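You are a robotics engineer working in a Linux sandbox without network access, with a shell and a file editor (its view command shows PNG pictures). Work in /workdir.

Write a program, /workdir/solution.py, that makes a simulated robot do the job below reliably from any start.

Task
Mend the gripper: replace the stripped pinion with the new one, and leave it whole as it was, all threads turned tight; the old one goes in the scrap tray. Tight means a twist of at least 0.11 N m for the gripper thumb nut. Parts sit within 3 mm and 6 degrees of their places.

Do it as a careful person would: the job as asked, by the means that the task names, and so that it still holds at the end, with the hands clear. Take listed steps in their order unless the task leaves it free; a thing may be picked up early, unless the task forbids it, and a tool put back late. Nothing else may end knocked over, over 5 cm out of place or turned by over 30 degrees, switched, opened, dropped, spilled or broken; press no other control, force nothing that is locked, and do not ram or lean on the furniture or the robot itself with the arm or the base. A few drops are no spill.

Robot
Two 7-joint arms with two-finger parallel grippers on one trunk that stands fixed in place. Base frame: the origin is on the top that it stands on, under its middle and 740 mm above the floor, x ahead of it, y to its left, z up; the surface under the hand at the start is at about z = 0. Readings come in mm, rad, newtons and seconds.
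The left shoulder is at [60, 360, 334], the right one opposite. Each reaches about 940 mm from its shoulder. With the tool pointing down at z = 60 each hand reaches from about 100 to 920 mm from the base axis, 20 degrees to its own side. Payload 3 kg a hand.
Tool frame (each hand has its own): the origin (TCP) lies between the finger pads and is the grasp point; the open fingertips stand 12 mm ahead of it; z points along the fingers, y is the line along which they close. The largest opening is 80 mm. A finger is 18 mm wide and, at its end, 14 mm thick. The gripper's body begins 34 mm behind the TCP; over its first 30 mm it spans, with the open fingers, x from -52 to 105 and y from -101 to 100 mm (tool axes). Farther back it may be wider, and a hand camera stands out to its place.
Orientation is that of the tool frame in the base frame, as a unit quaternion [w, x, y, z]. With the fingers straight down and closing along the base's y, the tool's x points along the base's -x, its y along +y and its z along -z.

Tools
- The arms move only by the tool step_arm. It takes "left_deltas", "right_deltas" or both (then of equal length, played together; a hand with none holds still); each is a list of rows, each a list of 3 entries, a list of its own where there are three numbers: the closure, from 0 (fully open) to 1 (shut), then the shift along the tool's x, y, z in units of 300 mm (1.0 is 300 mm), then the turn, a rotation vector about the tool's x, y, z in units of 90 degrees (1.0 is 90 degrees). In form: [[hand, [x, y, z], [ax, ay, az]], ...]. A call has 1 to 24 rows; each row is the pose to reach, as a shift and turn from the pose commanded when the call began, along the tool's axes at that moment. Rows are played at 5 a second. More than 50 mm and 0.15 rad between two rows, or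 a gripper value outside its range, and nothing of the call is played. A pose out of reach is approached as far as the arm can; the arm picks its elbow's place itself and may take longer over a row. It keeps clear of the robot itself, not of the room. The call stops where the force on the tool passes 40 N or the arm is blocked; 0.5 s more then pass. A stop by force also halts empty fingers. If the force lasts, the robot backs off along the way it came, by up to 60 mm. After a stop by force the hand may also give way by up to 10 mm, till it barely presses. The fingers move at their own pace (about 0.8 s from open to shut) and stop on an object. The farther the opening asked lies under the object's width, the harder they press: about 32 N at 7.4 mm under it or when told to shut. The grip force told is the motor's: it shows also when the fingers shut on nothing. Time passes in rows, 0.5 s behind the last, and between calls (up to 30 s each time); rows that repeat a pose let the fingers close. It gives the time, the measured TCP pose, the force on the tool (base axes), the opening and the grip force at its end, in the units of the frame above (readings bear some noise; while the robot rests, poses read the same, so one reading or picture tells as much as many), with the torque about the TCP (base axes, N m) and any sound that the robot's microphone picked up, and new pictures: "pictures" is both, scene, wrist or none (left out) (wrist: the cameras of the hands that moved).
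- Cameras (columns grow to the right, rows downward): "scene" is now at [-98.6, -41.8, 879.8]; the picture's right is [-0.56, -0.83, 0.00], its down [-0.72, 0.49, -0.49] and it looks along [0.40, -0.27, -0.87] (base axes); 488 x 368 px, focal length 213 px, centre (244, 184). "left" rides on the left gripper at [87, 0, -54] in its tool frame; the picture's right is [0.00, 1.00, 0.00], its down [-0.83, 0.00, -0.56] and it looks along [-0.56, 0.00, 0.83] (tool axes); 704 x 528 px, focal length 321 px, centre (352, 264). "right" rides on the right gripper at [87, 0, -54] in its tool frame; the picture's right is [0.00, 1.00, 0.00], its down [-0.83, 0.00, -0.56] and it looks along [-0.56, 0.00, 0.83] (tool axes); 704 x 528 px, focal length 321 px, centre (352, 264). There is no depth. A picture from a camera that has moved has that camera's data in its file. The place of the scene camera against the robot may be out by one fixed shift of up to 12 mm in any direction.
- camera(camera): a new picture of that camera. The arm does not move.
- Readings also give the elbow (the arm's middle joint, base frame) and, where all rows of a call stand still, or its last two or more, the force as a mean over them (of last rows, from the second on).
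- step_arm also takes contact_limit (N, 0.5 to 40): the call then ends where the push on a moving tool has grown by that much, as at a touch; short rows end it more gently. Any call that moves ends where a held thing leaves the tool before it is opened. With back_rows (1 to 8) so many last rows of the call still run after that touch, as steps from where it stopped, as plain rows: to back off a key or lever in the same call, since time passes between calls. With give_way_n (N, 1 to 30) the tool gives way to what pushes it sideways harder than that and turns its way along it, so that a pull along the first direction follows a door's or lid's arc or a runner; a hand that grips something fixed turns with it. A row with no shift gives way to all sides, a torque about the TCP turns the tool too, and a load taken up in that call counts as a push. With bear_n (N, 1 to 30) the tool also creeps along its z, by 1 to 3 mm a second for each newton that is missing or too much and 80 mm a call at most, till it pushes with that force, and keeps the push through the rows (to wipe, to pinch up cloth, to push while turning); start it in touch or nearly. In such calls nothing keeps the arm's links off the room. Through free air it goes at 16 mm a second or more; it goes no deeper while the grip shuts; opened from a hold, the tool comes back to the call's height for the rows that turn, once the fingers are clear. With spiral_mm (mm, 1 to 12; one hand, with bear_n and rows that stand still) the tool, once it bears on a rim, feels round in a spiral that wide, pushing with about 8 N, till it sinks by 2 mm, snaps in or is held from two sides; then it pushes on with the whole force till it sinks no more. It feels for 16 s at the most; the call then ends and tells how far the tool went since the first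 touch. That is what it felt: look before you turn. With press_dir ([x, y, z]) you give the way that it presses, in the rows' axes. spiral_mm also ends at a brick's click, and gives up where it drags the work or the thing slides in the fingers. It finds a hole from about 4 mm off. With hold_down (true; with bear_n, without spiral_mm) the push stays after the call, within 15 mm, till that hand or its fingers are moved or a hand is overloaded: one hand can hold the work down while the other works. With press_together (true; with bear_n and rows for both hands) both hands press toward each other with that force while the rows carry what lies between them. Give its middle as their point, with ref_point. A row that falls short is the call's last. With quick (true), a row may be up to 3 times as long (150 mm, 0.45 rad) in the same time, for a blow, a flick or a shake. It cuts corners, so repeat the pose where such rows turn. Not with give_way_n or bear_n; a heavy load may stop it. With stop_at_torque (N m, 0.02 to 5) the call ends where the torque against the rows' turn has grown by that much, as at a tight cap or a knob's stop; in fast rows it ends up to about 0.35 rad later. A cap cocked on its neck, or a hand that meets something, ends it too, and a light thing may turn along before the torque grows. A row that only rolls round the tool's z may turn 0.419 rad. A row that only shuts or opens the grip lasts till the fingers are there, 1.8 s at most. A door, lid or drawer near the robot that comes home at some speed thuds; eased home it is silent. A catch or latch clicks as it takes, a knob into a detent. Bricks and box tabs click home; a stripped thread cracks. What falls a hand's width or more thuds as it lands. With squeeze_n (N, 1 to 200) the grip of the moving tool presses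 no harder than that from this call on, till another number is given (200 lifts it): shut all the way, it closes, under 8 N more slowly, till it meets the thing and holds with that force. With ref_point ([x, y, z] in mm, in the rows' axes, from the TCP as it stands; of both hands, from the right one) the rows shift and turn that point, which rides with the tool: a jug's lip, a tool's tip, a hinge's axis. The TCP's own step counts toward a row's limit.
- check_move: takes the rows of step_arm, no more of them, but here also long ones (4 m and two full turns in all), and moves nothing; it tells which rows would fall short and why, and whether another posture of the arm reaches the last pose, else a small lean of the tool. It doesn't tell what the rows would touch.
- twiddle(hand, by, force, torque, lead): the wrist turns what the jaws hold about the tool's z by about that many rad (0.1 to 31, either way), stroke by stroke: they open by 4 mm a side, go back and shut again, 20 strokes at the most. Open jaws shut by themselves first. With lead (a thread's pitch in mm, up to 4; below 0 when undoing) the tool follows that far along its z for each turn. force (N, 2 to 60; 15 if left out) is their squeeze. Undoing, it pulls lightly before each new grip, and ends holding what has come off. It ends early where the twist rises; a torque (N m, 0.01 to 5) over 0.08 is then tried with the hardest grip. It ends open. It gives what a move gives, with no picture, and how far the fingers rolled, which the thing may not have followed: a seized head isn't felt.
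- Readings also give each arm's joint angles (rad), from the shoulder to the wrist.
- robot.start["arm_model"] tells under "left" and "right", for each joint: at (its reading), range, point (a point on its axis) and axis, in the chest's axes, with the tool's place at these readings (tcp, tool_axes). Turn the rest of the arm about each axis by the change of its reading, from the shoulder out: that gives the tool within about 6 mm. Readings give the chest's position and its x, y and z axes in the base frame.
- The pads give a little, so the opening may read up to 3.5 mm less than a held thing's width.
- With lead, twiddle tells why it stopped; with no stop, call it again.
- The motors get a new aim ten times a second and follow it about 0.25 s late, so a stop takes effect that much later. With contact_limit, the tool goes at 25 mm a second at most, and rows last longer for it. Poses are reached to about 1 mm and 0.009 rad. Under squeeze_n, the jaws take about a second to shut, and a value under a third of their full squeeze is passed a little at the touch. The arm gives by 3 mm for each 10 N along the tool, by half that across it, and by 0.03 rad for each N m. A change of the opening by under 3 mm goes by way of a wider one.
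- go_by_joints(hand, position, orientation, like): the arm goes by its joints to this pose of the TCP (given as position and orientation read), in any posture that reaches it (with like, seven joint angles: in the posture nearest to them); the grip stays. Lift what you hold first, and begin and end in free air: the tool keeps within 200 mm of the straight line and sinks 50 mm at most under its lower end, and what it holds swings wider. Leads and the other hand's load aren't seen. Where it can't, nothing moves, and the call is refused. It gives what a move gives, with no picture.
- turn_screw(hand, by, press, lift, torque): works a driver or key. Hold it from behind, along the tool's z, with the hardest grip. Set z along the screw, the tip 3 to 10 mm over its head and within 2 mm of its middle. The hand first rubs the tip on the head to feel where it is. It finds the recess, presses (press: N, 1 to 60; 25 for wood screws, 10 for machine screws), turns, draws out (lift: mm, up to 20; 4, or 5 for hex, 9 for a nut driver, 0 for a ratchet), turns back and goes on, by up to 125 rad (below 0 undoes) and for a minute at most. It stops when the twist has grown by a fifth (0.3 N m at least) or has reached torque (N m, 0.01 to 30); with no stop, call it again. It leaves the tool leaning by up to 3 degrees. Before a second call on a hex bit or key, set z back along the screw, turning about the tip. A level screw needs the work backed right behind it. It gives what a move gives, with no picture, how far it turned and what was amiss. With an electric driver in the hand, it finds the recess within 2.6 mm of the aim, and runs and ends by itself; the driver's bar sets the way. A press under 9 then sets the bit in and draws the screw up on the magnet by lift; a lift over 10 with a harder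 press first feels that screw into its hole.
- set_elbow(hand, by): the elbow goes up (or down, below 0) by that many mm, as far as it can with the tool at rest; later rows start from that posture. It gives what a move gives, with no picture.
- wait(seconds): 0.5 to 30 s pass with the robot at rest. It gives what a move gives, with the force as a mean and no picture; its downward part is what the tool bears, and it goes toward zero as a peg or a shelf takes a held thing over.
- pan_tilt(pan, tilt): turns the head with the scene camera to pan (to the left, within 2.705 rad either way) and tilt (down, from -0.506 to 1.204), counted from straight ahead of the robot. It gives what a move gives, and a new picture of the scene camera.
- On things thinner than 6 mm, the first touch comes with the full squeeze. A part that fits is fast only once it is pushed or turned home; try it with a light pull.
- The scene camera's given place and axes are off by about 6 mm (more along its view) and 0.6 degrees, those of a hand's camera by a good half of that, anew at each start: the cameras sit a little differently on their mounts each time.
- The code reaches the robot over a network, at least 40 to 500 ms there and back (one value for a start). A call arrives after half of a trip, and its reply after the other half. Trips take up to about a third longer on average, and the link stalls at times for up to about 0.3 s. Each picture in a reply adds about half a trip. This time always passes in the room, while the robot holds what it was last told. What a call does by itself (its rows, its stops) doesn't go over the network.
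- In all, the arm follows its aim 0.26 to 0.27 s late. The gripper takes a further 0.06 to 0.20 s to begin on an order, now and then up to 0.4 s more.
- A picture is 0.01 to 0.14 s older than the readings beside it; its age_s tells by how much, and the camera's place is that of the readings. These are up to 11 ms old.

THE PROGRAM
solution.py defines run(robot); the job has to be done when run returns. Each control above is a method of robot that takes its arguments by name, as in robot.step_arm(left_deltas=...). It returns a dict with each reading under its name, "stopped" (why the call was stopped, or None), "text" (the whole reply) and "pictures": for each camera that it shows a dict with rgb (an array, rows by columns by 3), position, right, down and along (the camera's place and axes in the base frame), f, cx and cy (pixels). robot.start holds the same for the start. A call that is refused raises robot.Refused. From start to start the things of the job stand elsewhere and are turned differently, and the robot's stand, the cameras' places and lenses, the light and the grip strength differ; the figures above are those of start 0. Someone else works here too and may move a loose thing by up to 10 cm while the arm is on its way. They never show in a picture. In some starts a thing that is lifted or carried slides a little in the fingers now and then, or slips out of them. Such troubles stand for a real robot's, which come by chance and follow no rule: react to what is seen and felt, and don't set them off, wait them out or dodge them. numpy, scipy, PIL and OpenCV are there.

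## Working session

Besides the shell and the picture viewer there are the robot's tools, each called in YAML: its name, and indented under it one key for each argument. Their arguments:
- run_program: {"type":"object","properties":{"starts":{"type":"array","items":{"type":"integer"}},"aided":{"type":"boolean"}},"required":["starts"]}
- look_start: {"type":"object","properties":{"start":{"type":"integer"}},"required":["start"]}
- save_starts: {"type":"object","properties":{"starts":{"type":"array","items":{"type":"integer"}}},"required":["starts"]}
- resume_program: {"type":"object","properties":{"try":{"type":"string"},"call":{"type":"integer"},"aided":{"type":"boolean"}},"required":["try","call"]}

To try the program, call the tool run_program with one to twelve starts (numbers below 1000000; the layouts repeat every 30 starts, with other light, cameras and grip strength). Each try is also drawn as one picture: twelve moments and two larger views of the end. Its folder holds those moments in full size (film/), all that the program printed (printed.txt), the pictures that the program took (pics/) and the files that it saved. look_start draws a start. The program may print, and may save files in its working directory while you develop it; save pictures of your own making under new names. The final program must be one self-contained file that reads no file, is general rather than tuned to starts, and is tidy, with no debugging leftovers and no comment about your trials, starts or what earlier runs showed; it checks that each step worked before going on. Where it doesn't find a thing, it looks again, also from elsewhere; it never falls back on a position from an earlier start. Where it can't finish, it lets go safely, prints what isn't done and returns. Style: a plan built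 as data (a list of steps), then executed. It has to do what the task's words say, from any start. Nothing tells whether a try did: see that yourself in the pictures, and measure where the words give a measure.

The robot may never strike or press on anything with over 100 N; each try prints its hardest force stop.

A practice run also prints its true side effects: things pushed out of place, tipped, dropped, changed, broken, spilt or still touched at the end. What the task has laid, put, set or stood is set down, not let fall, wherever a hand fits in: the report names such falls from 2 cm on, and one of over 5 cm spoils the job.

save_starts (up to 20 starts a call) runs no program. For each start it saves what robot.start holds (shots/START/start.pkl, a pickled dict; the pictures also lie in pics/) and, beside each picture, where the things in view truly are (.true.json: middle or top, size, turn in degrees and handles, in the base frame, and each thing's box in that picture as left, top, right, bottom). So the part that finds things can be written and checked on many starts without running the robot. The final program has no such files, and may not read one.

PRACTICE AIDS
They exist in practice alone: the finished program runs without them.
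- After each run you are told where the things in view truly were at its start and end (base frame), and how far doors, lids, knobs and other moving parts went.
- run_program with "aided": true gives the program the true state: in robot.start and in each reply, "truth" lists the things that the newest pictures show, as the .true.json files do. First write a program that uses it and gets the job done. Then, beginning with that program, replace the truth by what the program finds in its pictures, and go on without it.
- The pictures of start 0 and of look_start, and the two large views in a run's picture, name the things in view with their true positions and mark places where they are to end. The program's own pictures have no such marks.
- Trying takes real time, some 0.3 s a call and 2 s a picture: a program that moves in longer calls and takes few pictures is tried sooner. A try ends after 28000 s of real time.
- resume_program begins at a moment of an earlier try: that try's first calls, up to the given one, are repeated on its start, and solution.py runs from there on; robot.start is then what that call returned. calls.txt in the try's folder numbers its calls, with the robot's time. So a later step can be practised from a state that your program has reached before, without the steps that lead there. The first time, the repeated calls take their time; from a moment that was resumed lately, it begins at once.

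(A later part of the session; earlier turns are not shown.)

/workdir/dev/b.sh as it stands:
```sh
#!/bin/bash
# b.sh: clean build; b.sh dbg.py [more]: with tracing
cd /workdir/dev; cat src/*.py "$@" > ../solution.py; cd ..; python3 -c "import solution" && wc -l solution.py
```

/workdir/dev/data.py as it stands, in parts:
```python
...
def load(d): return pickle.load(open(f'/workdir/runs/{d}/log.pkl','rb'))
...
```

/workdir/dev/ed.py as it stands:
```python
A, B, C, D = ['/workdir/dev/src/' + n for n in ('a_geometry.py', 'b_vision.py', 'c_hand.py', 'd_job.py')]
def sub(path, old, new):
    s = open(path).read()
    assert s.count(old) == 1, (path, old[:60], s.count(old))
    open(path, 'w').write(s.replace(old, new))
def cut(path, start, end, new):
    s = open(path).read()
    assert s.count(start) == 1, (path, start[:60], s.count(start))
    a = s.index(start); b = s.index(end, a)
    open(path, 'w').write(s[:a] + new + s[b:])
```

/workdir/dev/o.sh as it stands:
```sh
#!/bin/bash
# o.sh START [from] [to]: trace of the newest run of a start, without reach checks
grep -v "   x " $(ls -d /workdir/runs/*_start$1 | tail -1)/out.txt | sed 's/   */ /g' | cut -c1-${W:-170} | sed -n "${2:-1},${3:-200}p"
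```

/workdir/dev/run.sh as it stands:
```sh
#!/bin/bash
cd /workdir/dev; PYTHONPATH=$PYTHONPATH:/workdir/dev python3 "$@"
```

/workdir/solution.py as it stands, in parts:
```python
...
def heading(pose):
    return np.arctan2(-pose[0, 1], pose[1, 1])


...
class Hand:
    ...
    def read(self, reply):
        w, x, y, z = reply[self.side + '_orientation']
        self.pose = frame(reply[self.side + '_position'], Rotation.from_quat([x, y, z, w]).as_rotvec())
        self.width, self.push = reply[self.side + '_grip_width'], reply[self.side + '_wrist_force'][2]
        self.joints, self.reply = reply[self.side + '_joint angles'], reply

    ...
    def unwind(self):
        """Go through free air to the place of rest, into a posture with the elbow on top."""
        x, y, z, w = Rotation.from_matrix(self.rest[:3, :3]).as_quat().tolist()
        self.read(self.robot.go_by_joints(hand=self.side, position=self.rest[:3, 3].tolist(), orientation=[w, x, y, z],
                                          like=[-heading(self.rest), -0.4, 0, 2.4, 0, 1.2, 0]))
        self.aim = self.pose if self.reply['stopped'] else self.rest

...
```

```bash
cd /workdir/dev; ./o.sh 1300 1 900 | sed -n '/STEP screw on the second/,/STEP leave the jaws/p' | cut -c1-185; grep -h "stop_at_torque': 0.1[358]" ../runs/04[05]_start*/out.txt | sed -E 's/  +/ /g' | cut -c1-150 | awk '{print $6,$7,$8,$13,$14}' | sort | uniq -c | sort -rn | head -20
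```

```text
 888.2 c614 STEP screw on the second thumb nut [0.353, 0.227, 0.625]
 888.2 c614 run_down second thumb nut
 888.2 c614 install second thumb nut
 888.2 c614 fetch second thumb nut
 888.2 c614 pick_up second thumb nut
 896.9 c618 track second thumb nut . -> True q0.99 #54 (384.5 224.4 0.0 y58.9 t0) err[-0.5 -0.6 -0. ] y0 T0 
 909.1 c628 lift second thumb nut (384.5 224.4 0.0 y58.9 t0) -> None w23.6 hold[ 0. -0. 15.7] inhand0 lean0
 909.1 c628 put_in second thumb nut
 912.8 c632 track gripper housing . -> True q0.70 #55 (326.5 54.9 0.0 y105.2 t0) err[-0.5 -0.1 0. ] y0 T0 jaws[-12.5, 11.2]
 915.5 c634 track gripper housing . -> True q0.57 #56 (326.9 54.6 0.0 y105.1 t0) err[-0.1 -0.4 0. ] y0 T0 jaws[-12.1, 11.6]
 915.5 c634 check_hold . -> None q0.74 #56 hold[-0.1 -0. 16. ] err[-0.1 -0.1 -0.2] y0 T0
 924.0 c641 ! {'contact_limit': 3} row 7 (right hand): the force on the tool changed b [365.6, 65.5, 76.3] yaw 0.78 F [0.2, -1.2, 0.3] w 23.6
 927.8 c643 let_go -> None 
 930.3 c647 track gripper housing . -> True q0.65 #57 (326.6 54.7 0.0 y105.2 t0) err[-0.4 -0.3 0. ] y0 T0 jaws[-12.3, 12.4]
 930.3 c647 check_seat second thumb nut . -> -0.43 q0.96 #57 err[-0.8 -0.8 -0. ] y0 T0
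 944.2 c673 span -0.7..2.5 top 76.6 z 78.8
1095.6 c743 ! {'stop_at_torque': 0.09} row 15 (right hand): the torque grew by the amount [366.4, 67.1, 71.7] yaw 0.88 F [-0.6, -1.4, -0.3] w 22.5
1100.0 c746 STEP set the gripper straight, where the hand has room [1.141, 0.253, -0.187]
1100.0 c746 arrange 
1102.9 c750 track gripper housing . -> True q0.64 #58 (326.7 55.9 0.0 y104.6 t0) err[-0.3 -1.1 -0. ] y-0 T0 jaws[-10.3, 14.5]
1102.9 c750 STEP tighten the first thumb nut [1.213, 0.187, -0.208]
1102.9 c750 tighten first thumb nut
1102.9 c750 install first thumb nut
1107.7 c754 track gripper housing . -> True q0.68 #59 (326.5 55.8 0.0 y104.6 t0) err[-0.5 -1.2 -0. ] y-0 T0 jaws[-10.3, 14.5]
1107.7 c754 check_seat first thumb nut . -> -6.02 q0.99 #59 err[-1.2 -1.2 5.9] y0 T0
1123.2 c781 span -0.6..2.6 top 71.0 z 72.4
1131.7 c787 ! {'stop_at_torque': 0.18} [288.1, 46.9, 70.8] yaw 0.84 F [-1.3, -1.8, 9.4] w 23.0
1140.3 c792 ! {'stop_at_torque': 0.09} row 2 (right hand): the torque grew by the amount a [287.2, 46.2, 71.3] yaw 2.56 F [0.6, 0.8, -0.2] w 23.3
1158.8 c802 ! {'stop_at_torque': 0.09} row 2 (right hand): the torque grew by the amount a [288.9, 45.5, 71.0] yaw 2.54 F [-0.4, -0.8, -0.3] w 23.3
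1177.5 c812 ! {'stop_at_torque': 0.09} row 2 (right hand): the torque grew by the amount a [287.5, 46.2, 71.4] yaw 2.59 F [0.2, 0.3, 0.7] w 23.5
1179.9 c814 FAULT tighten the first thumb nut the first thumb nut does not come tight [0.88, 0.291, 0.157, 2.503, -0.126, 0.354, -1.442]
1179.9 c814 recover 
1183.1 c817 retreat 
1190.4 c827 joints [-0.131, -0.503, -0.372, 2.417, -0.188, 1.208, -0.272] [0.227, -1.265, -0.927, 2.374, -0.887, 1.752, 0.824] 
1190.4 c827 STEP tighten the first thumb nut [0.227, -1.265, -0.927]
1190.4 c827 tighten first thumb nut
1190.4 c827 install first thumb nut
1201.3 c832 elbow [2.815, -0.564, -1.827] [2.836, -0.52, -1.85] 
1203.3 c833 track gripper housing . -> True q0.66 #60 (323.3 61.7 0.0 y114.3 t0) err[-0.7 -1.3 -0. ] y0 T0 jaws[-11.9, 12.8]
1203.3 c833 check_seat first thumb nut . -> -5.99 q1.00 #60 err[-1.2 -0.8 5.9] y0 T0
1211.8 c855 elbow [2.745, -0.778, -1.745] [2.827, -0.527, -1.84] 
1221.3 c862 span -0.2..3.0 top 71.0 z 72.7
1221.3 c863 elbow [2.857, -0.925, -1.915] [2.857, -0.923, -1.915] 
1229.4 c868 ! {'stop_at_torque': 0.18} [286.8, 45.8, 70.8] yaw 1.25 F [-0.5, -4.3, 8.4] w 22.7
1233.2 c871 elbow [2.852, -0.939, -1.906] [2.854, -0.927, -1.911] 
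1239.2 c874 ! {'stop_at_torque': 0.09} row 3 (right hand): the torque grew by the amount a [287.8, 45.3, 71.1] yaw 2.79 F [0.9, 0.6, 0.2] w 22.9
1243.4 c877 elbow [2.812, -1.04, -1.862] [2.85, -0.934, -1.908] 
1255.7 c884 elbow [2.847, -0.939, -1.904] [2.852, -0.923, -1.911] 
1261.8 c887 ! {'stop_at_torque': 0.09} row 3 (right hand): the torque grew by the amount a [287.4, 44.5, 70.8] yaw 2.78 F [-0.5, -2.1, 1.1] w 22.7
1266.1 c890 elbow [2.815, -1.038, -1.864] [2.855, -0.929, -1.911] 
1272.3 c893 ! {'stop_at_torque': 0.13} row 4 (right hand): the torque grew by the amount a [286.9, 45.5, 70.8] yaw 1.47 F [0.9, -1.1, 0.7] w 23.2
1277.6 c896 STEP tighten the second thumb nut [2.728, -0.885, -1.712]
1277.6 c896 tighten second thumb nut
1277.6 c896 install second thumb nut
1277.6 c896 retreat 
1285.2 c900 joints [0.201, -1.22, -0.927, 2.377, -0.859, 1.716, 0.801] [0.229, -1.262, -0.929, 2.372, -0.887, 1.752, 0.829] 
1295.3 c905 elbow [2.859, -0.855, -1.854] [2.857, -0.853, -1.855] 
1297.4 c906 track gripper housing . -> True q0.63 #61 (324.8 56.1 0.0 y105.1 t0) err[-1.2 -0.9 -0. ] y0 T0 jaws[-11.7, 12.0]
1297.4 c906 check_seat second thumb nut . -> -6.28 q1.00 #61 err[-0.6 -0.4 5.9] y0 T0
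1305.5 c928 elbow [2.77, -1.025, -1.759] [2.85, -0.768, -1.888] 
1315.1 c935 span -0.3..2.9 top 71.0 z 72.6
1315.1 c936 elbow [2.861, -1.059, -1.918] [2.861, -1.059, -1.918] 
1324.1 c942 ! {'stop_at_torque': 0.18} row 5 (right hand): the torque grew by the amount a [363.5, 67.2, 70.9] yaw 1.26 F [-0.9, -1.5, 1.0] w 22.7
1329.8 c945 STEP leave the jaws as they were [2.775, -1.005, -1.768]
     10 row 4 (left by the
     10 row 3 (left by the
      8 row 4 (right by the
      5 row 5 (right by the
      4 row 6 (left by the
      4 row 3 (right by the
      3 row 5 (left by the
      3 row 2 (left by the
      1 row 2 (right by the
      1 [351.9, -123.4, 71.7] 3.4, 9.6]
      1 [350.6, -190.3, 71.1] 0.5, 11.1]
      1 [320.2, 47.6, 71.7] -2.1, 10.4]
      1 [301.4, -47.8, 70.7] -1.7, 10.9]
      1 [288.1, 46.9, 70.8] -1.8, 9.4]
      1 [286.8, 45.8, 70.8] -4.3, 8.4]
      1 [270.5, -108.1, 71.1] -2.1, 9.6]
      1 [267.2, -172.5, 71.3] 1.0, 10.8]
      1 [243.4, 25.9, 71.1] -0.3, 7.6]
      1 [200.9, -208.6, 76.9] 6.3, 16.0]
      1 [200.4, -203.7, 73.9] 1.8, 12.3]
```

```bash
cd /workdir/dev; ./o.sh 1302 1 900 | sed -n '/STEP take off the bearing/,/STEP put in the new/p' | grep -v "track" | cut -c1-185;  ./o.sh 1298 1 900 | sed -n '/FAULT/,/STEP put in the new/p' | grep -v "track" | cut -c1-185; grep -h "in_tray" ../runs/045_start130[12]/out.txt
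```

```text
 453.8 c332 STEP take off the bearing bridge [1.487, 0.173, -0.38]
 453.8 c332 remove bearing bridge
 453.8 c332 take_out bearing bridge
 472.6 c350 FAULT take off the bearing bridge the bearing bridge slipped out of the fingers [1.454, 0.354, -0.367, 2.379, 0.283, 0.442, 0.661]
 472.6 c350 recover 
 475.3 c353 retreat 
 484.7 c357 joints [0.096, -1.091, -0.909, 2.386, -0.775, 1.614, 0.719] [-1.204, -0.56, 0.007, 2.466, 0.0, 1.234, 0.002] 
 484.7 c357 STEP take off the bearing bridge [-1.204, -0.56, 0.007]
 484.7 c357 remove bearing bridge
 484.7 c357 take_out bearing bridge
 499.7 c362 elbow [0.009, 0.387, 1.004] [0.41, 0.248, 0.616] 
 517.8 c377 lift bearing bridge (283.8 -70.7 47.0 y169.0 t0) -> None w26.7 hold[26.8 0. 13.8] inhand0 lean0
 517.8 c377 put_down 
 524.5 c381 check_hold . -> None q0.49 #30 hold[26.2 0. 15.3] err[0.4 0. 0.5] y-0 T2
 527.3 c382 ! {'contact_limit': 4} row 5 (left hand): the held thing left the tool; th [426.2, 315.8, 27.2] yaw -0.00 F [0.8, 0.0, -0.2] w 18.9
 527.3 c382 FAULT take off the bearing bridge the bearing bridge slipped out of the fingers [-0.023, 0.302, 0.073, 2.765, -0.288, 0.084, 0.333]
 527.3 c382 recover 
 529.9 c385 retreat 
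 534.6 c388 joints [-0.89, -0.585, -0.265, 2.464, -0.15, 1.248, 0.138] [-1.206, -0.559, 0.003, 2.466, 0.003, 1.236, -0.003] 
 534.6 c388 STEP take off the bearing bridge [-1.206, -0.559, 0.003]
 534.6 c388 remove bearing bridge
 534.6 c388 find bearing bridge
 549.6 c397 examine bearing bridge [426.2 315.8 0. ] -> True q0.66 #33 (398.9 314.9 0.0 y-180.0 t0) err[-0.1 -0.1 -0.1] y0 T0 rel[401. -40. 4.] 
 549.6 c397 STEP set the gripper straight, where the hand has room [-0.483, 0.019, 0.592]
 549.6 c397 arrange 
 559.7 c401 STEP put the stripped pinion in the scrap tray [0.258, 0.237, 0.801]
 559.7 c401 scrap stripped pinion
 559.7 c401 take_out stripped pinion
 563.5 c405 elbow [0.105, 0.291, 0.946] [0.279, 0.236, 0.782] 
 580.7 c419 lift stripped pinion (283.8 -71.1 36.0 y78.9 t0) -> None w14.7 hold[-0.6 0. 26.4] inhand0 lean0
 592.7 c439 ! {'contact_limit': 2.5} row 6 (left hand): the force on the tool changed by [268.5, -375.9, 33.0] yaw -1.26 F [-0.8, -0.7, -0.5] w 14.9
 595.4 c441 ! {} [264.9, -365.3, 78.0] yaw -1.26 F [-0.1, 0.0, 0.0] w 26.6
 595.4 c441 FAULT put the stripped pinion in the scrap tray a pose was out of reach [0.913, 0.935, 0.466, 1.491, -0.639, 0.604, 0.398]
 595.4 c441 recover 
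 596.4 c442 retreat 
 601.4 c445 joints [0.398, 0.354, 0.562, 1.644, -0.236, 0.997, 0.171] [-1.206, -0.562, 0.003, 2.468, 0.003, 1.236, -0.003] 
 601.4 c445 STEP put the stripped pinion in the scrap tray [-1.206, -0.562, 0.003]
 601.4 c445 scrap stripped pinion
 623.2 c449 in_tray stripped pinion -> True 
 623.2 c449 STEP put in the new pinion [0.489, 0.756, 0.904]
 463.6 c383 FAULT put the stripped pinion in the scrap tray a pose was out of reach [1.712, 0.742, -0.466, 1.758, 0.463, 0.754, 0.197]
 463.6 c383 recover 
 463.6 c383 put_down 
 469.3 c387 check_hold . -> None q0.58 #33 hold[-0.3 0. 25.1] err[-0.4 0.3 0.9] y1 T0
 472.6 c389 ! {'contact_limit': 2.5} row 4 (left hand): the force on the tool changed by [191.2, 59.2, 26.2] yaw -0.79 F [0.4, -0.5, 0.0] w 14.9
 475.2 c391 let_go -> None 
 476.0 c392 retreat 
 482.8 c395 joints [0.038, -1.033, -0.902, 2.4, -0.738, 1.56, 0.681] [-1.204, -0.562, 0.003, 2.466, 0.002, 1.234, -0.003] 
 482.8 c395 STEP put the stripped pinion in the scrap tray [-1.204, -0.562, 0.003]
 482.8 c395 scrap stripped pinion
 482.8 c395 pick_up stripped pinion
 492.9 c399 elbow [-0.04, 0.084, 1.089] [-0.038, 0.082, 1.089] 
 500.8 c405 lift stripped pinion (192.4 58.8 0.0 y104.1 t0) -> None w15.0 hold[ 0.1 -0. 27. ] inhand0 lean0
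 524.4 c469 ! {'contact_limit': 2.5} row 6 (left hand): the force on the tool changed by [261.0, -401.0, 34.4] yaw -1.72 F [-0.4, 0.3, 0.8] w 15.0
 527.0 c471 let_go -> None 
 530.9 c480 in_tray stripped pinion -> True 
 530.9 c480 STEP put in the new pinion [0.25, 1.108, 1.475]
 486.4 c381    in_tray stripped pinion -> True 
 623.2 c449    in_tray stripped pinion -> True 
```

```bash
cd /workdir/dev; grep -h "joints \[" ../runs/045_start129[3579]/out.txt | sed -E 's/.*\] \[/[/' | head -8; cat > e49.py <<'E'
from ed import *
sub(C,"like=[-heading(self.rest), -0.4, 0, 2.4, 0, 1.2, 0]))","like=[-self.outward * heading(self.rest), -0.5, 0, 2.4, 0, 1.2, 0]))")
E
./run.sh e49.py; ./b.sh; cp -r src src_046; cd ..; python3 - <<'E'
import ast,re,collections
s=open('solution.py').read(); t=ast.parse(s)
words=collections.Counter(re.findall(r'[A-Za-z_]\w*',s))
names=set()
for n in ast.walk(t):
    if isinstance(n,(ast.FunctionDef,ast.ClassDef)): names.add(n.name)
    if isinstance(n,ast.Name) and isinstance(n.ctx,ast.Store): names.add(n.id)
    if isinstance(n,ast.Attribute) and isinstance(n.ctx,ast.Store): names.add(n.attr)
    if isinstance(n,ast.alias): names.add(n.asname or n.name)
print('once only:',[n for n in names if words[n]<2])
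print('long lines:',[(i+1,len(l)) for i,l in enumerate(s.split('\n')) if len(l)>130])
print('io:',re.findall(r'open\(|pickle|truth|imwrite|time\.',s))
print(s.count('print('))
E
grep -n "#" solution.py | grep -v "# ----" | cut -c1-170
```

```text
[0.227, -1.265, -0.927, 2.374, -0.883, 1.751, 0.827] 
[0.22, -1.257, -0.927, 2.374, -0.881, 1.747, 0.82] 
[0.222, -1.26, -0.927, 2.377, -0.885, 1.747, 0.827] 
[0.243, -1.279, -0.929, 2.37, -0.895, 1.766, 0.836] 
[0.225, -1.262, -0.927, 2.374, -0.885, 1.751, 0.826] 
[0.229, -1.264, -0.929, 2.374, -0.885, 1.752, 0.827] 
1754 solution.py
once only: []
long lines: [(633, 131)]
io: []
3
709:LEAD = 1.0                              # the studs' pitch
710:TIGHT_TOP, LOOSE_TOP = 71.0, 77.0       # the top of a nut that is screwed home, and of one that lies on its thread
711:JAW_TOP, SPREAD = 94.0, 12.0            # the jaws' height, and how far each can be slid outward
712:PITCH_RADIUS = 15.0                     # the pinion's
713:HOVER = 135.0                           # the empty hand looks at the housing from this height
714:OVER_STUDS, OVER_BENCH = 83.0, 36.0     # a load is carried no higher than it needs to be
715:SNUG, TIGHT = 0.09, (0.18, 0.15, 0.13)  # N m; the later ones serve where the fingers slip before the first
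723:    known: bool = False         # its pose has been measured from close by
740:    slant: float = PI           # how far the fingers may slant from its axis
741:    rolls: tuple = (0,)         # how the line along which they close may be turned about its length
742:    asides: tuple = (0,)        # how far off their middle they may take it
747:    grips: list = None          # where the tool takes it, in its own frame
748:    width: float = 0            # between the fingers that hold it
749:    opening: float = 0          # of the fingers that come for it
750:    seat: np.ndarray = None     # its pose in the housing, as it is put in
751:    lead_in: float = 0          # how far above its seat it can first meet the housing
752:    twist: float = 0            # how far it is turned to and fro when it catches on its way in
753:    play: tuple = None          # how far it may shift and turn in the fingers
754:    sections: list = None       # where else it can be held
755:    fitted: bool = True         # it sits in the housing
756:    handle: np.ndarray = None   # the tool's pose in its frame when it was lifted out
812:        self.places = np.zeros(2)       # how far out the jaws stand
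924:                    hand.go(frame((-60, 0, 10)) @ hand.aim, pace=15, contact_limit=8)   # away from wall and leaflet
1099:        # The fingers have squared the part up and centred it.
1505:                if not self.track(self.housing, self.hand.look()):      # the strokes may have swung it round
```

run_program:
  starts: [1501,1504,1514,1515,1516,1517,1518,1519,1520,1521,1522,1523]
  aided: false

```text
start 1501: the program ran to its end; ended at 1720 s after 1243 calls; force stops 0; side effects: none; picture: runs/046_start1501/film.png
truly, at the start (base frame, mm): gripper housing middle [302.0, -53.0, 33.0], turned -117.0 degrees; gripper jaw middle [288.0, -62.0, 65.0], turned -117.0 degrees; gripper jaw middle [315.0, -45.0, 65.0], turned 63.0 degrees; pinion middle [140.0, -175.0, 12.0], turned 50.0 degrees; bearing bridge middle [302.0, -53.0, 51.0], turned -117.0 degrees; gripper thumb nut middle [337.0, -72.0, 63.0], turned -117.0 degrees; stripped pinion middle [302.0, -53.0, 48.0], turned -117.0 degrees; grip scrap tray top [262.0, -230.0, 4.0], turned -164.0 degrees; gripper leaflet middle [493.0, -269.0, 133.0], turned -90.0 degrees; scrap tray middle [262.0, -230.0, 12.0], turned -164.0 degrees; pinion board middle [290.0, 132.0, 7.0], turned -110.0 degrees
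truly, at the end (base frame, mm): gripper housing middle [302.0, -53.0, 33.0], turned -117.0 degrees; gripper jaw middle [289.0, -61.0, 65.0], turned -117.0 degrees; gripper jaw middle [316.0, -44.0, 65.0], turned 63.0 degrees; pinion middle [302.0, -53.0, 48.0], turned 61.0 degrees; bearing bridge middle [302.0, -53.0, 51.0], turned 63.0 degrees; gripper thumb nut middle [266.0, -35.0, 63.0], turned 51.0 degrees; gripper thumb nut middle [338.0, -71.0, 63.0], turned 51.0 degrees; stripped pinion middle [246.0, -238.0, 16.0], turned -136.0 degrees; grip scrap tray top [262.0, -230.0, 4.0], turned -164.0 degrees
Could not put in the new pinion: a pose was out of reach
Could not put on the bearing bridge: the bearing bridge has tipped in the fingers
The gripper is mended, and the stripped pinion is in the scrap tray.

start 1504: the program ran to its end; ended at 1070 s after 875 calls; force stops 0; side effects: none; picture: runs/046_start1504/film.png
truly, at the start (base frame, mm): gripper housing middle [209.0, -229.0, 33.0], turned -95.0 degrees; gripper jaw middle [200.0, -242.0, 65.0], turned -95.0 degrees; gripper jaw middle [218.0, -216.0, 65.0], turned 85.0 degrees; pinion middle [258.0, -16.0, 12.0], turned 122.0 degrees; bearing bridge middle [209.0, -229.0, 51.0], turned -95.0 degrees; grip scrap tray top [286.0, -404.0, 4.0], turned -62.0 degrees; gripper leaflet middle [527.0, -102.0, 133.0], turned -88.0 degrees; scrap tray middle [286.0, -404.0, 12.0], turned -62.0 degrees; pinion board middle [321.0, 88.0, 7.0], turned -82.0 degrees
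truly, at the end (base frame, mm): gripper housing middle [209.0, -229.0, 33.0], turned -95.0 degrees; gripper jaw middle [200.0, -243.0, 65.0], turned -95.0 degrees; gripper jaw middle [218.0, -217.0, 65.0], turned 85.0 degrees; pinion middle [210.0, -229.0, 48.0], turned 113.0 degrees; bearing bridge middle [210.0, -229.0, 51.0], turned -95.0 degrees; gripper thumb nut middle [170.0, -226.0, 63.0], turned -33.0 degrees; gripper thumb nut middle [249.0, -232.0, 63.0], turned 79.0 degrees; stripped pinion middle [279.0, -389.0, 16.0], turned -91.0 degrees; grip scrap tray top [286.0, -404.0, 4.0], turned -62.0 degrees
The gripper is mended, and the stripped pinion is in the scrap tray.

start 1514: the program ran to its end; ended at 1178 s after 963 calls; force stops 0; side effects: none; picture: runs/046_start1514/film.png
truly, at the start (base frame, mm): gripper housing middle [405.0, -162.0, 33.0], turned -96.0 degrees; gripper jaw middle [396.0, -174.0, 65.0], turned -96.0 degrees; gripper jaw middle [414.0, -149.0, 65.0], turned 84.0 degrees; pinion middle [405.0, 135.0, 20.0], turned -91.0 degrees; bearing bridge middle [405.0, -162.0, 51.0], turned -96.0 degrees; gripper thumb nut middle [365.0, -157.0, 63.0], turned -96.0 degrees; gripper thumb nut middle [445.0, -166.0, 63.0], turned -96.0 degrees; stripped pinion middle [405.0, -162.0, 48.0], turned -96.0 degrees; grip scrap tray top [387.0, -382.0, 4.0], turned -114.0 degrees; gripper leaflet middle [576.0, -206.0, 133.0], turned -90.0 degrees; pinion board middle [371.0, 130.0, 7.0], turned -96.0 degrees; scrap tray middle [387.0, -382.0, 12.0], turned -114.0 degrees
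truly, at the end (base frame, mm): gripper housing middle [405.0, -162.0, 33.0], turned -96.0 degrees; gripper jaw middle [396.0, -174.0, 65.0], turned -96.0 degrees; gripper jaw middle [414.0, -149.0, 65.0], turned 84.0 degrees; pinion middle [405.0, -162.0, 48.0], turned -67.0 degrees; bearing bridge middle [405.0, -161.0, 51.0], turned -96.0 degrees; gripper thumb nut middle [366.0, -157.0, 63.0], turned -31.0 degrees; gripper thumb nut middle [445.0, -166.0, 63.0], turned 56.0 degrees; stripped pinion middle [391.0, -385.0, 16.0], turned -85.0 degrees; grip scrap tray top [387.0, -382.0, 4.0], turned -114.0 degrees
The gripper is mended, and the stripped pinion is in the scrap tray.

start 1515: the program ran to its end; ended at 1388 s after 1120 calls; force stops 0; side effects: none; picture: runs/046_start1515/film.png
truly, at the start (base frame, mm): gripper housing middle [309.0, -292.0, 33.0], turned -127.0 degrees; gripper jaw middle [295.0, -298.0, 65.0], turned -127.0 degrees; gripper jaw middle [324.0, -286.0, 65.0], turned 53.0 degrees; pinion middle [417.0, -92.0, 12.0], turned -154.0 degrees; bearing bridge middle [309.0, -292.0, 51.0], turned -127.0 degrees; gripper thumb nut middle [341.0, -316.0, 63.0], turned -127.0 degrees; grip scrap tray top [400.0, -499.0, 4.0], turned -110.0 degrees; gripper leaflet middle [573.0, -166.0, 133.0], turned -93.0 degrees; scrap tray middle [400.0, -499.0, 12.0], turned -110.0 degrees; pinion board middle [353.0, 36.0, 7.0], turned -89.0 degrees
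truly, at the end (base frame, mm): gripper housing middle [308.0, -293.0, 33.0], turned -127.0 degrees; gripper jaw middle [294.0, -299.0, 65.0], turned -127.0 degrees; gripper jaw middle [323.0, -287.0, 65.0], turned 53.0 degrees; pinion middle [308.0, -293.0, 48.0], turned -100.0 degrees; bearing bridge middle [308.0, -293.0, 51.0], turned 53.0 degrees; gripper thumb nut middle [277.0, -268.0, 63.0], turned 41.0 degrees; gripper thumb nut middle [340.0, -317.0, 63.0], turned 49.0 degrees; stripped pinion middle [404.0, -480.0, 16.0], turned -110.0 degrees; grip scrap tray top [400.0, -499.0, 4.0], turned -110.0 degrees
Could not put in the new pinion: the new pinion slipped out of the fingers
The gripper is mended, and the stripped pinion is in the scrap tray.

start 1516: the program ran to its end; ended at 1115 s after 947 calls; force stops 0; side effects: none; picture: runs/046_start1516/film.png
truly, at the start (base frame, mm): gripper housing middle [350.0, 34.0, 33.0], turned -74.0 degrees; gripper jaw middle [346.0, 19.0, 65.0], turned -74.0 degrees; gripper jaw middle [354.0, 49.0, 65.0], turned 106.0 degrees; pinion middle [404.0, 271.0, 17.0], turned 130.0 degrees; bearing bridge middle [350.0, 34.0, 51.0], turned -74.0 degrees; grip scrap tray top [292.0, -209.0, 4.0], turned -83.0 degrees; gripper leaflet middle [612.0, -17.0, 133.0], turned -88.0 degrees; scrap tray middle [292.0, -209.0, 12.0], turned -83.0 degrees; pinion board middle [348.0, 290.0, 7.0], turned -90.0 degrees
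truly, at the end (base frame, mm): gripper housing middle [350.0, 33.0, 33.0], turned -74.0 degrees; gripper jaw middle [346.0, 18.0, 65.0], turned -74.0 degrees; gripper jaw middle [354.0, 47.0, 65.0], turned 106.0 degrees; pinion middle [350.0, 33.0, 48.0], turned -166.0 degrees; bearing bridge middle [350.0, 33.0, 51.0], turned -74.0 degrees; gripper thumb nut middle [311.0, 22.0, 63.0], turned 128.0 degrees; gripper thumb nut middle [388.0, 44.0, 63.0], turned 101.0 degrees; stripped pinion middle [292.0, -190.0, 16.0], turned -54.0 degrees; grip scrap tray top [292.0, -209.0, 4.0], turned -83.0 degrees
Could not put the stripped pinion in the scrap tray: a pose was out of reach
The gripper is mended, and the stripped pinion is in the scrap tray.

start 1517: the program ran to its end; ended at 1352 s after 956 calls; force stops 0; side effects: none; picture: runs/046_start1517/film.png
truly, at the start (base frame, mm): gripper housing middle [211.0, -191.0, 33.0], turned -95.0 degrees; gripper jaw middle [202.0, -204.0, 65.0], turned -95.0 degrees; gripper jaw middle [220.0, -178.0, 65.0], turned 85.0 degrees; pinion middle [321.0, -89.0, 12.0], turned -143.0 degrees; bearing bridge middle [211.0, -191.0, 51.0], turned -95.0 degrees; gripper thumb nut middle [171.0, -188.0, 63.0], turned -95.0 degrees; gripper thumb nut middle [251.0, -195.0, 63.0], turned -95.0 degrees; grip scrap tray top [294.0, -393.0, 4.0], turned -112.0 degrees; scrap tray middle [294.0, -393.0, 12.0], turned -112.0 degrees; gripper leaflet middle [521.0, -269.0, 133.0], turned -86.0 degrees
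truly, at the end (base frame, mm): gripper housing middle [211.0, -192.0, 33.0], turned -95.0 degrees; gripper jaw middle [203.0, -204.0, 65.0], turned -96.0 degrees; gripper jaw middle [220.0, -180.0, 65.0], turned 84.0 degrees; pinion middle [211.0, -192.0, 48.0], turned -158.0 degrees; bearing bridge middle [211.0, -192.0, 51.0], turned -96.0 degrees; gripper thumb nut middle [171.0, -188.0, 63.0], turned 67.0 degrees; gripper thumb nut middle [251.0, -196.0, 63.0], turned 94.0 degrees; stripped pinion middle [304.0, -379.0, 16.0], turned -111.0 degrees; grip scrap tray top [294.0, -393.0, 4.0], turned -112.0 degrees
The gripper is mended, and the stripped pinion is in the scrap tray.

start 1518: the program ran to its end; ended at 1057 s after 900 calls; force stops 0; side effects: none; picture: runs/046_start1518/film.png
truly, at the start (base frame, mm): gripper housing middle [319.0, -122.0, 33.0], turned -80.0 degrees; gripper jaw middle [314.0, -136.0, 65.0], turned -80.0 degrees; gripper jaw middle [325.0, -107.0, 65.0], turned 100.0 degrees; pinion middle [301.0, 60.0, 12.0], turned 66.0 degrees; bearing bridge middle [319.0, -122.0, 51.0], turned -80.0 degrees; gripper thumb nut middle [280.0, -128.0, 63.0], turned -80.0 degrees; gripper thumb nut middle [359.0, -115.0, 63.0], turned -80.0 degrees; grip scrap tray top [384.0, -459.0, 4.0], turned -52.0 degrees; gripper leaflet middle [607.0, -173.0, 133.0], turned -88.0 degrees; scrap tray middle [384.0, -459.0, 12.0], turned -52.0 degrees; pinion board middle [404.0, 69.0, 7.0], turned -117.0 degrees
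truly, at the end (base frame, mm): gripper housing middle [319.0, -122.0, 33.0], turned -80.0 degrees; gripper jaw middle [314.0, -136.0, 65.0], turned -80.0 degrees; gripper jaw middle [324.0, -109.0, 65.0], turned 100.0 degrees; pinion middle [319.0, -122.0, 48.0], turned 69.0 degrees; bearing bridge middle [319.0, -122.0, 51.0], turned -79.0 degrees; gripper thumb nut middle [280.0, -129.0, 63.0], turned 8.0 degrees; gripper thumb nut middle [358.0, -115.0, 63.0], turned 85.0 degrees; stripped pinion middle [374.0, -446.0, 16.0], turned -52.0 degrees; grip scrap tray top [384.0, -459.0, 4.0], turned -52.0 degrees
The gripper is mended, and the stripped pinion is in the scrap tray.

start 1519: the program ran to its end; ended at 1106 s after 920 calls; force stops 0; side effects: none; picture: runs/046_start1519/film.png
truly, at the start (base frame, mm): gripper housing middle [228.0, 35.0, 33.0], turned -92.0 degrees; gripper jaw middle [220.0, 22.0, 65.0], turned -92.0 degrees; gripper jaw middle [236.0, 48.0, 65.0], turned 88.0 degrees; pinion middle [380.0, 92.0, 12.0], turned 136.0 degrees; bearing bridge middle [228.0, 35.0, 51.0], turned -92.0 degrees; grip scrap tray top [251.0, -155.0, 4.0], turned -102.0 degrees; gripper leaflet middle [556.0, 144.0, 133.0], turned -95.0 degrees; pinion board middle [293.0, 325.0, 7.0], turned -118.0 degrees; scrap tray middle [251.0, -155.0, 12.0], turned -102.0 degrees
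truly, at the end (base frame, mm): gripper housing middle [227.0, 35.0, 33.0], turned -92.0 degrees; gripper jaw middle [219.0, 22.0, 65.0], turned -92.0 degrees; gripper jaw middle [236.0, 48.0, 65.0], turned 88.0 degrees; pinion middle [227.0, 35.0, 48.0], turned 175.0 degrees; bearing bridge middle [228.0, 35.0, 51.0], turned -92.0 degrees; gripper thumb nut middle [187.0, 36.0, 63.0], turned 51.0 degrees; gripper thumb nut middle [267.0, 34.0, 63.0], turned 86.0 degrees; stripped pinion middle [256.0, -138.0, 16.0], turned -74.0 degrees; grip scrap tray top [251.0, -155.0, 4.0], turned -102.0 degrees
The gripper is mended, and the stripped pinion is in the scrap tray.

start 1520: the program ran to its end; ended at 1185 s after 956 calls; force stops 0; side effects: none; picture: runs/046_start1520/film.png
truly, at the start (base frame, mm): gripper housing middle [291.0, -113.0, 33.0], turned -102.0 degrees; gripper jaw middle [280.0, -124.0, 65.0], turned -102.0 degrees; gripper jaw middle [301.0, -101.0, 65.0], turned 78.0 degrees; pinion middle [287.0, 6.0, 12.0], turned 34.0 degrees; bearing bridge middle [291.0, -113.0, 51.0], turned -102.0 degrees; gripper thumb nut middle [252.0, -104.0, 63.0], turned -102.0 degrees; gripper thumb nut middle [330.0, -121.0, 63.0], turned -102.0 degrees; grip scrap tray top [323.0, -388.0, 4.0], turned -103.0 degrees; gripper leaflet middle [580.0, -28.0, 133.0], turned -94.0 degrees; scrap tray middle [323.0, -388.0, 12.0], turned -103.0 degrees; pinion board middle [363.0, 126.0, 7.0], turned -121.0 degrees
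truly, at the end (base frame, mm): gripper housing middle [290.0, -113.0, 33.0], turned -103.0 degrees; gripper jaw middle [280.0, -124.0, 65.0], turned -103.0 degrees; gripper jaw middle [301.0, -102.0, 65.0], turned 77.0 degrees; pinion middle [290.0, -113.0, 48.0], turned 15.0 degrees; bearing bridge middle [290.0, -113.0, 51.0], turned -103.0 degrees; gripper thumb nut middle [251.0, -104.0, 63.0], turned 66.0 degrees; gripper thumb nut middle [329.0, -121.0, 63.0], turned 82.0 degrees; stripped pinion middle [327.0, -373.0, 16.0], turned -103.0 degrees; grip scrap tray top [323.0, -388.0, 4.0], turned -103.0 degrees
Could not put on the bearing bridge: the bearing bridge has tipped in the fingers
The gripper is mended, and the stripped pinion is in the scrap tray.

start 1521: the program ran to its end; ended at 1252 s after 939 calls; force stops 0; side effects: none; picture: runs/046_start1521/film.png
truly, at the start (base frame, mm): gripper housing middle [301.0, 62.0, 33.0], turned -88.0 degrees; gripper jaw middle [294.0, 48.0, 65.0], turned -88.0 degrees; gripper jaw middle [309.0, 76.0, 65.0], turned 92.0 degrees; bearing bridge middle [301.0, 62.0, 51.0], turned -88.0 degrees; grip scrap tray top [331.0, -122.0, 4.0], turned -91.0 degrees; gripper leaflet middle [600.0, 80.0, 133.0], turned -90.0 degrees; pinion board middle [369.0, 382.0, 7.0], turned -101.0 degrees; scrap tray middle [331.0, -122.0, 12.0], turned -91.0 degrees
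truly, at the end (base frame, mm): gripper housing middle [301.0, 62.0, 33.0], turned -89.0 degrees; gripper jaw middle [293.0, 48.0, 65.0], turned -89.0 degrees; gripper jaw middle [308.0, 75.0, 65.0], turned 91.0 degrees; pinion middle [301.0, 62.0, 48.0], turned 58.0 degrees; bearing bridge middle [301.0, 62.0, 51.0], turned -88.0 degrees; gripper thumb nut middle [261.0, 61.0, 63.0], turned 105.0 degrees; gripper thumb nut middle [341.0, 63.0, 63.0], turned 110.0 degrees; stripped pinion middle [333.0, -122.0, 16.0], turned -94.0 degrees; grip scrap tray top [331.0, -122.0, 4.0], turned -91.0 degrees
The gripper is mended, and the stripped pinion is in the scrap tray.

start 1522: the program ran to its end; ended at 1293 s after 956 calls; force stops 0; side effects: none; picture: runs/046_start1522/film.png
truly, at the start (base frame, mm): gripper housing middle [368.0, -104.0, 33.0], turned -66.0 degrees; gripper jaw middle [367.0, -120.0, 65.0], turned -66.0 degrees; gripper jaw middle [370.0, -89.0, 65.0], turned 114.0 degrees; pinion middle [334.0, 92.0, 17.0], turned 146.0 degrees; bearing bridge middle [368.0, -104.0, 51.0], turned -66.0 degrees; grip scrap tray top [346.0, -342.0, 4.0], turned -65.0 degrees; gripper leaflet middle [600.0, -69.0, 133.0], turned -95.0 degrees; scrap tray middle [346.0, -342.0, 12.0], turned -65.0 degrees; pinion board middle [341.0, 148.0, 7.0], turned -80.0 degrees
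truly, at the end (base frame, mm): gripper housing middle [369.0, -104.0, 33.0], turned -66.0 degrees; gripper jaw middle [368.0, -119.0, 65.0], turned -67.0 degrees; gripper jaw middle [371.0, -88.0, 65.0], turned 113.0 degrees; pinion middle [369.0, -104.0, 48.0], turned 172.0 degrees; bearing bridge middle [369.0, -104.0, 51.0], turned 114.0 degrees; gripper thumb nut middle [333.0, -120.0, 63.0], turned 111.0 degrees; gripper thumb nut middle [406.0, -88.0, 63.0], turned 126.0 degrees; stripped pinion middle [340.0, -327.0, 16.0], turned -65.0 degrees; grip scrap tray top [346.0, -342.0, 4.0], turned -65.0 degrees
The gripper is mended, and the stripped pinion is in the scrap tray.

start 1523: the program ran to its end; ended at 708 s after 567 calls; force stops 1, the hardest at 40 N; side effects: grip bridge is still touched; picture: runs/046_start1523/film.png
truly, at the start (base frame, mm): gripper housing middle [308.0, -100.0, 33.0], turned -56.0 degrees; gripper jaw middle [309.0, -116.0, 65.0], turned -56.0 degrees; gripper jaw middle [307.0, -85.0, 65.0], turned 124.0 degrees; pinion middle [231.0, 115.0, 12.0], turned 73.0 degrees; bearing bridge middle [308.0, -100.0, 51.0], turned -56.0 degrees; stripped pinion middle [308.0, -100.0, 48.0], turned -56.0 degrees; grip scrap tray top [286.0, -276.0, 4.0], turned -1.0 degrees; gripper leaflet middle [545.0, -212.0, 133.0], turned -84.0 degrees; scrap tray middle [286.0, -276.0, 12.0], turned -1.0 degrees; pinion board middle [311.0, 134.0, 7.0], turned -97.0 degrees
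truly, at the end (base frame, mm): gripper housing middle [308.0, -105.0, 33.0], turned -51.0 degrees; gripper jaw middle [310.0, -119.0, 65.0], turned -51.0 degrees; gripper jaw middle [306.0, -90.0, 65.0], turned 129.0 degrees; pinion middle [308.0, -104.0, 48.0], turned 127.0 degrees; bearing bridge middle [475.0, 420.0, 39.0], turned -134.0 degrees; gripper thumb nut middle [400.0, 360.0, 8.0], turned 126.0 degrees; stripped pinion middle [270.0, -276.0, 16.0], turned -61.0 degrees; grip scrap tray top [286.0, -276.0, 4.0], turned -1.0 degrees; pinion board middle [311.0, 134.0, 7.0], turned -97.0 degrees
Could not set the gripper straight, where the hand has room: the arm finds no way up
Could not put on the bearing bridge: there is no room for the bearing bridge
Could not free the hand: there is no room for the bearing bridge
Could not free the hand: there is no room for the bearing bridge
Could not free the hand: there is no room for the bearing bridge
Could not put on the bearing bridge: there is no room for the bearing bridge
Could not free the hand: there is no room for the bearing bridge
Could not free the hand: there is no room for the bearing bridge
Could not free the hand: there is no room for the bearing bridge
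Could not put on the bearing bridge: there is no room for the bearing bridge
Could not free the hand: there is no room for the bearing bridge
Could not free the hand: there is no room for the bearing bridge
Could not free the hand: there is no room for the bearing bridge
Could not put on the bearing bridge: there is no room for the bearing bridge
Could not free the hand: there is no room for the bearing bridge
Could not free the hand: there is no room for the bearing bridge
Could not free the hand: there is no room for the bearing bridge
Could not put on the bearing bridge: there is no room for the bearing bridge
Could not free the hand: there is no room for the bearing bridge
Could not free the hand: there is no room for the bearing bridge
Could not free the hand: there is no room for the bearing bridge
Could not put on the bearing bridge: there is no room for the bearing bridge
Could not free the hand: there is no room for the bearing bridge
Could not free the hand: there is no room for the bearing bridge
Could not free the hand: there is no room for the bearing bridge
Could not put on the bearing bridge: there is no room for the bearing bridge
Could not free the hand: there is no room for the bearing bridge
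Could not free the hand: there is no room for the bearing bridge
Could not free the hand: there is no room for the bearing bridge
Not done: put on the bearing bridge; set the gripper straight, where the hand has room; screw on the first thumb nut; screw on the second thumb nut; tighten the first thumb nut; tighten the second thumb nut; leave the jaws as they were; check the mended gripper; put the gripper back in its place; take the hands away
```

View /workdir/runs/046_start1523/film.png

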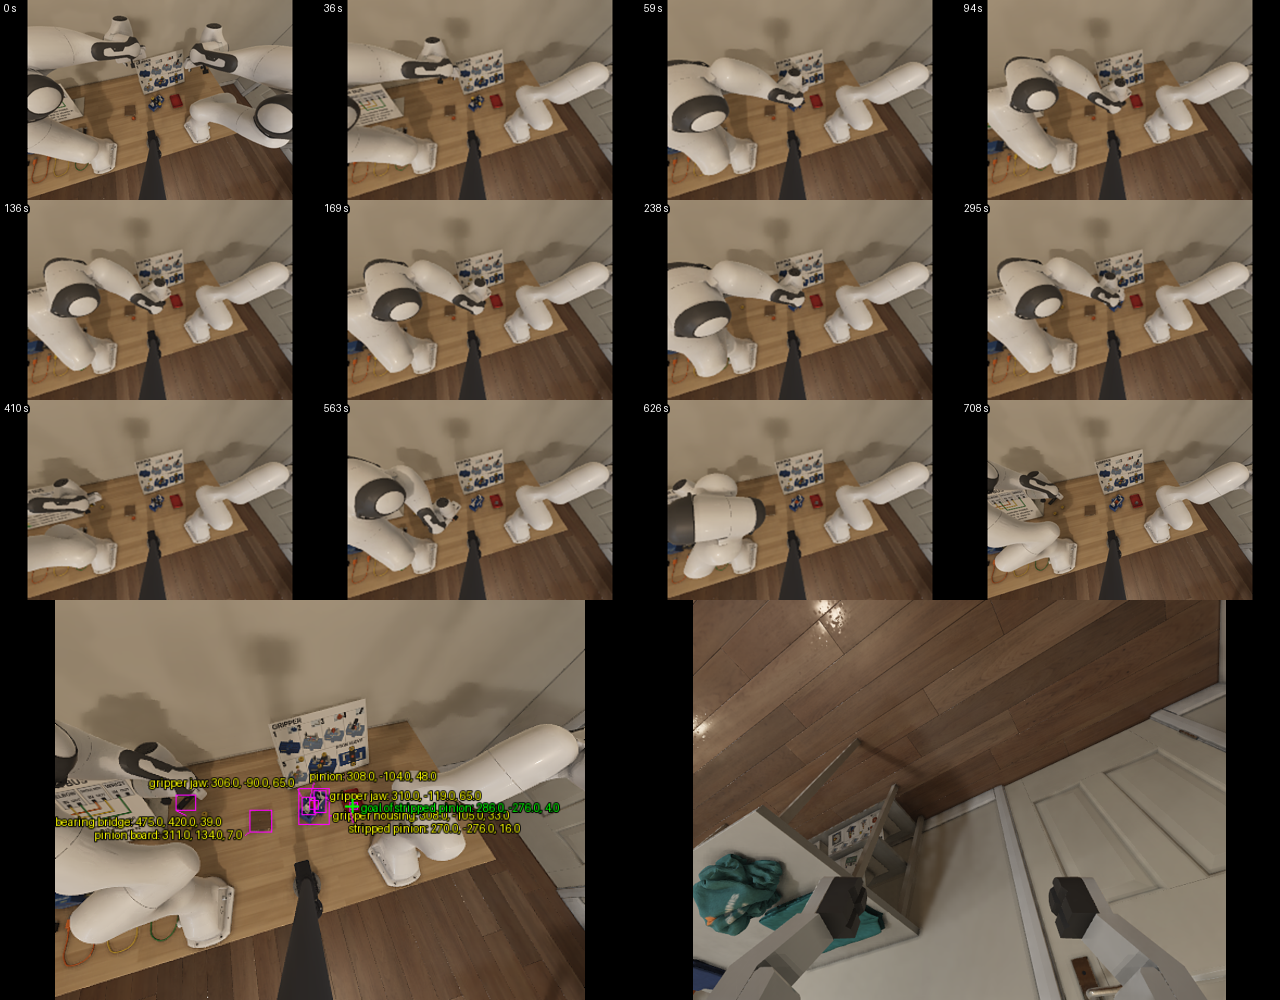

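```bash
cd /workdir/runs/046_start1523; ls . ; ls pics | tail -5; awk '{print $4}' calls.txt | sort | uniq -c; grep -n "go_by_joints\|set_elbow" calls.txt | tr '\n' ';'; tail -3 calls.txt; python3 - <<'E'
import json,glob
for f in sorted(glob.glob('pics/*.json'))[-22:]:
    d=json.load(open(f)); print(f, [round(x) for x in d['position']], [round(x,2) for x in d['along']], d.get('time_s'))
E
```

```text
calls.txt
film
film.png
pics
printed.txt
solution.py
595_left.png
600_left.json
600_left.png
604_left.json
604_left.png
    189 check_move
      3 go_by_joints
      2 set_elbow
    373 step_arm
412:412 482.2 s go_by_joints;415:415 487.7 s go_by_joints;420:420 499.4 s set_elbow;502:502 605.5 s set_elbow;524:524 651.5 s go_by_joints;565 705.3 s step_arm
566 706.6 s step_arm
567 707.9 s step_arm
pics/488_left.json [193, -230, 115] [0.48, -0.29, -0.83] None
pics/496_left.json [258, -194, 183] [0.19, -0.53, -0.83] None
pics/499_left.json [187, 188, 158] [0.33, -0.45, -0.83] None
pics/502_left.json [152, 105, 156] [0.55, 0.09, -0.83] None
pics/505_left.json [277, 194, 157] [-0.26, -0.5, -0.83] None
pics/509_left.json [358, -33, 189] [-0.31, -0.47, -0.82] None
pics/513_left.json [295, 176, 131] [-0.41, -0.39, -0.83] None
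pics/527_left.json [326, 68, 152] [-0.11, -0.55, -0.83] None
pics/529_left.json [296, -18, 160] [0.07, -0.56, -0.83] None
pics/543_left.json [355, -31, 190] [-0.31, -0.47, -0.83] None
pics/547_left.json [355, -31, 190] [-0.31, -0.47, -0.83] None
pics/552_left.json [226, 336, 117] [0.52, 0.22, -0.83] None
pics/555_left.json [272, 360, 235] [0.56, -0.01, -0.83] None
pics/558_left.json [319, 280, 232] [0.26, 0.5, -0.83] None
pics/561_left.json [320, 434, 232] [0.25, -0.51, -0.82] None
pics/565_left.json [264, 424, 222] [0.53, 0.16, -0.83] None
pics/568_left.json [332, 365, 223] [0.09, 0.55, -0.83] None
pics/571_left.json [285, 512, 222] [0.39, -0.41, -0.82] None
pics/578_left.json [254, 419, 132] [0.4, 0.16, -0.9] None
pics/595_left.json [449, 446, 116] [0.31, -0.31, -0.9] None
pics/600_left.json [454, 440, 130] [0.31, -0.31, -0.9] None
pics/604_left.json [441, 452, 119] [0.4, -0.39, -0.83] None
```

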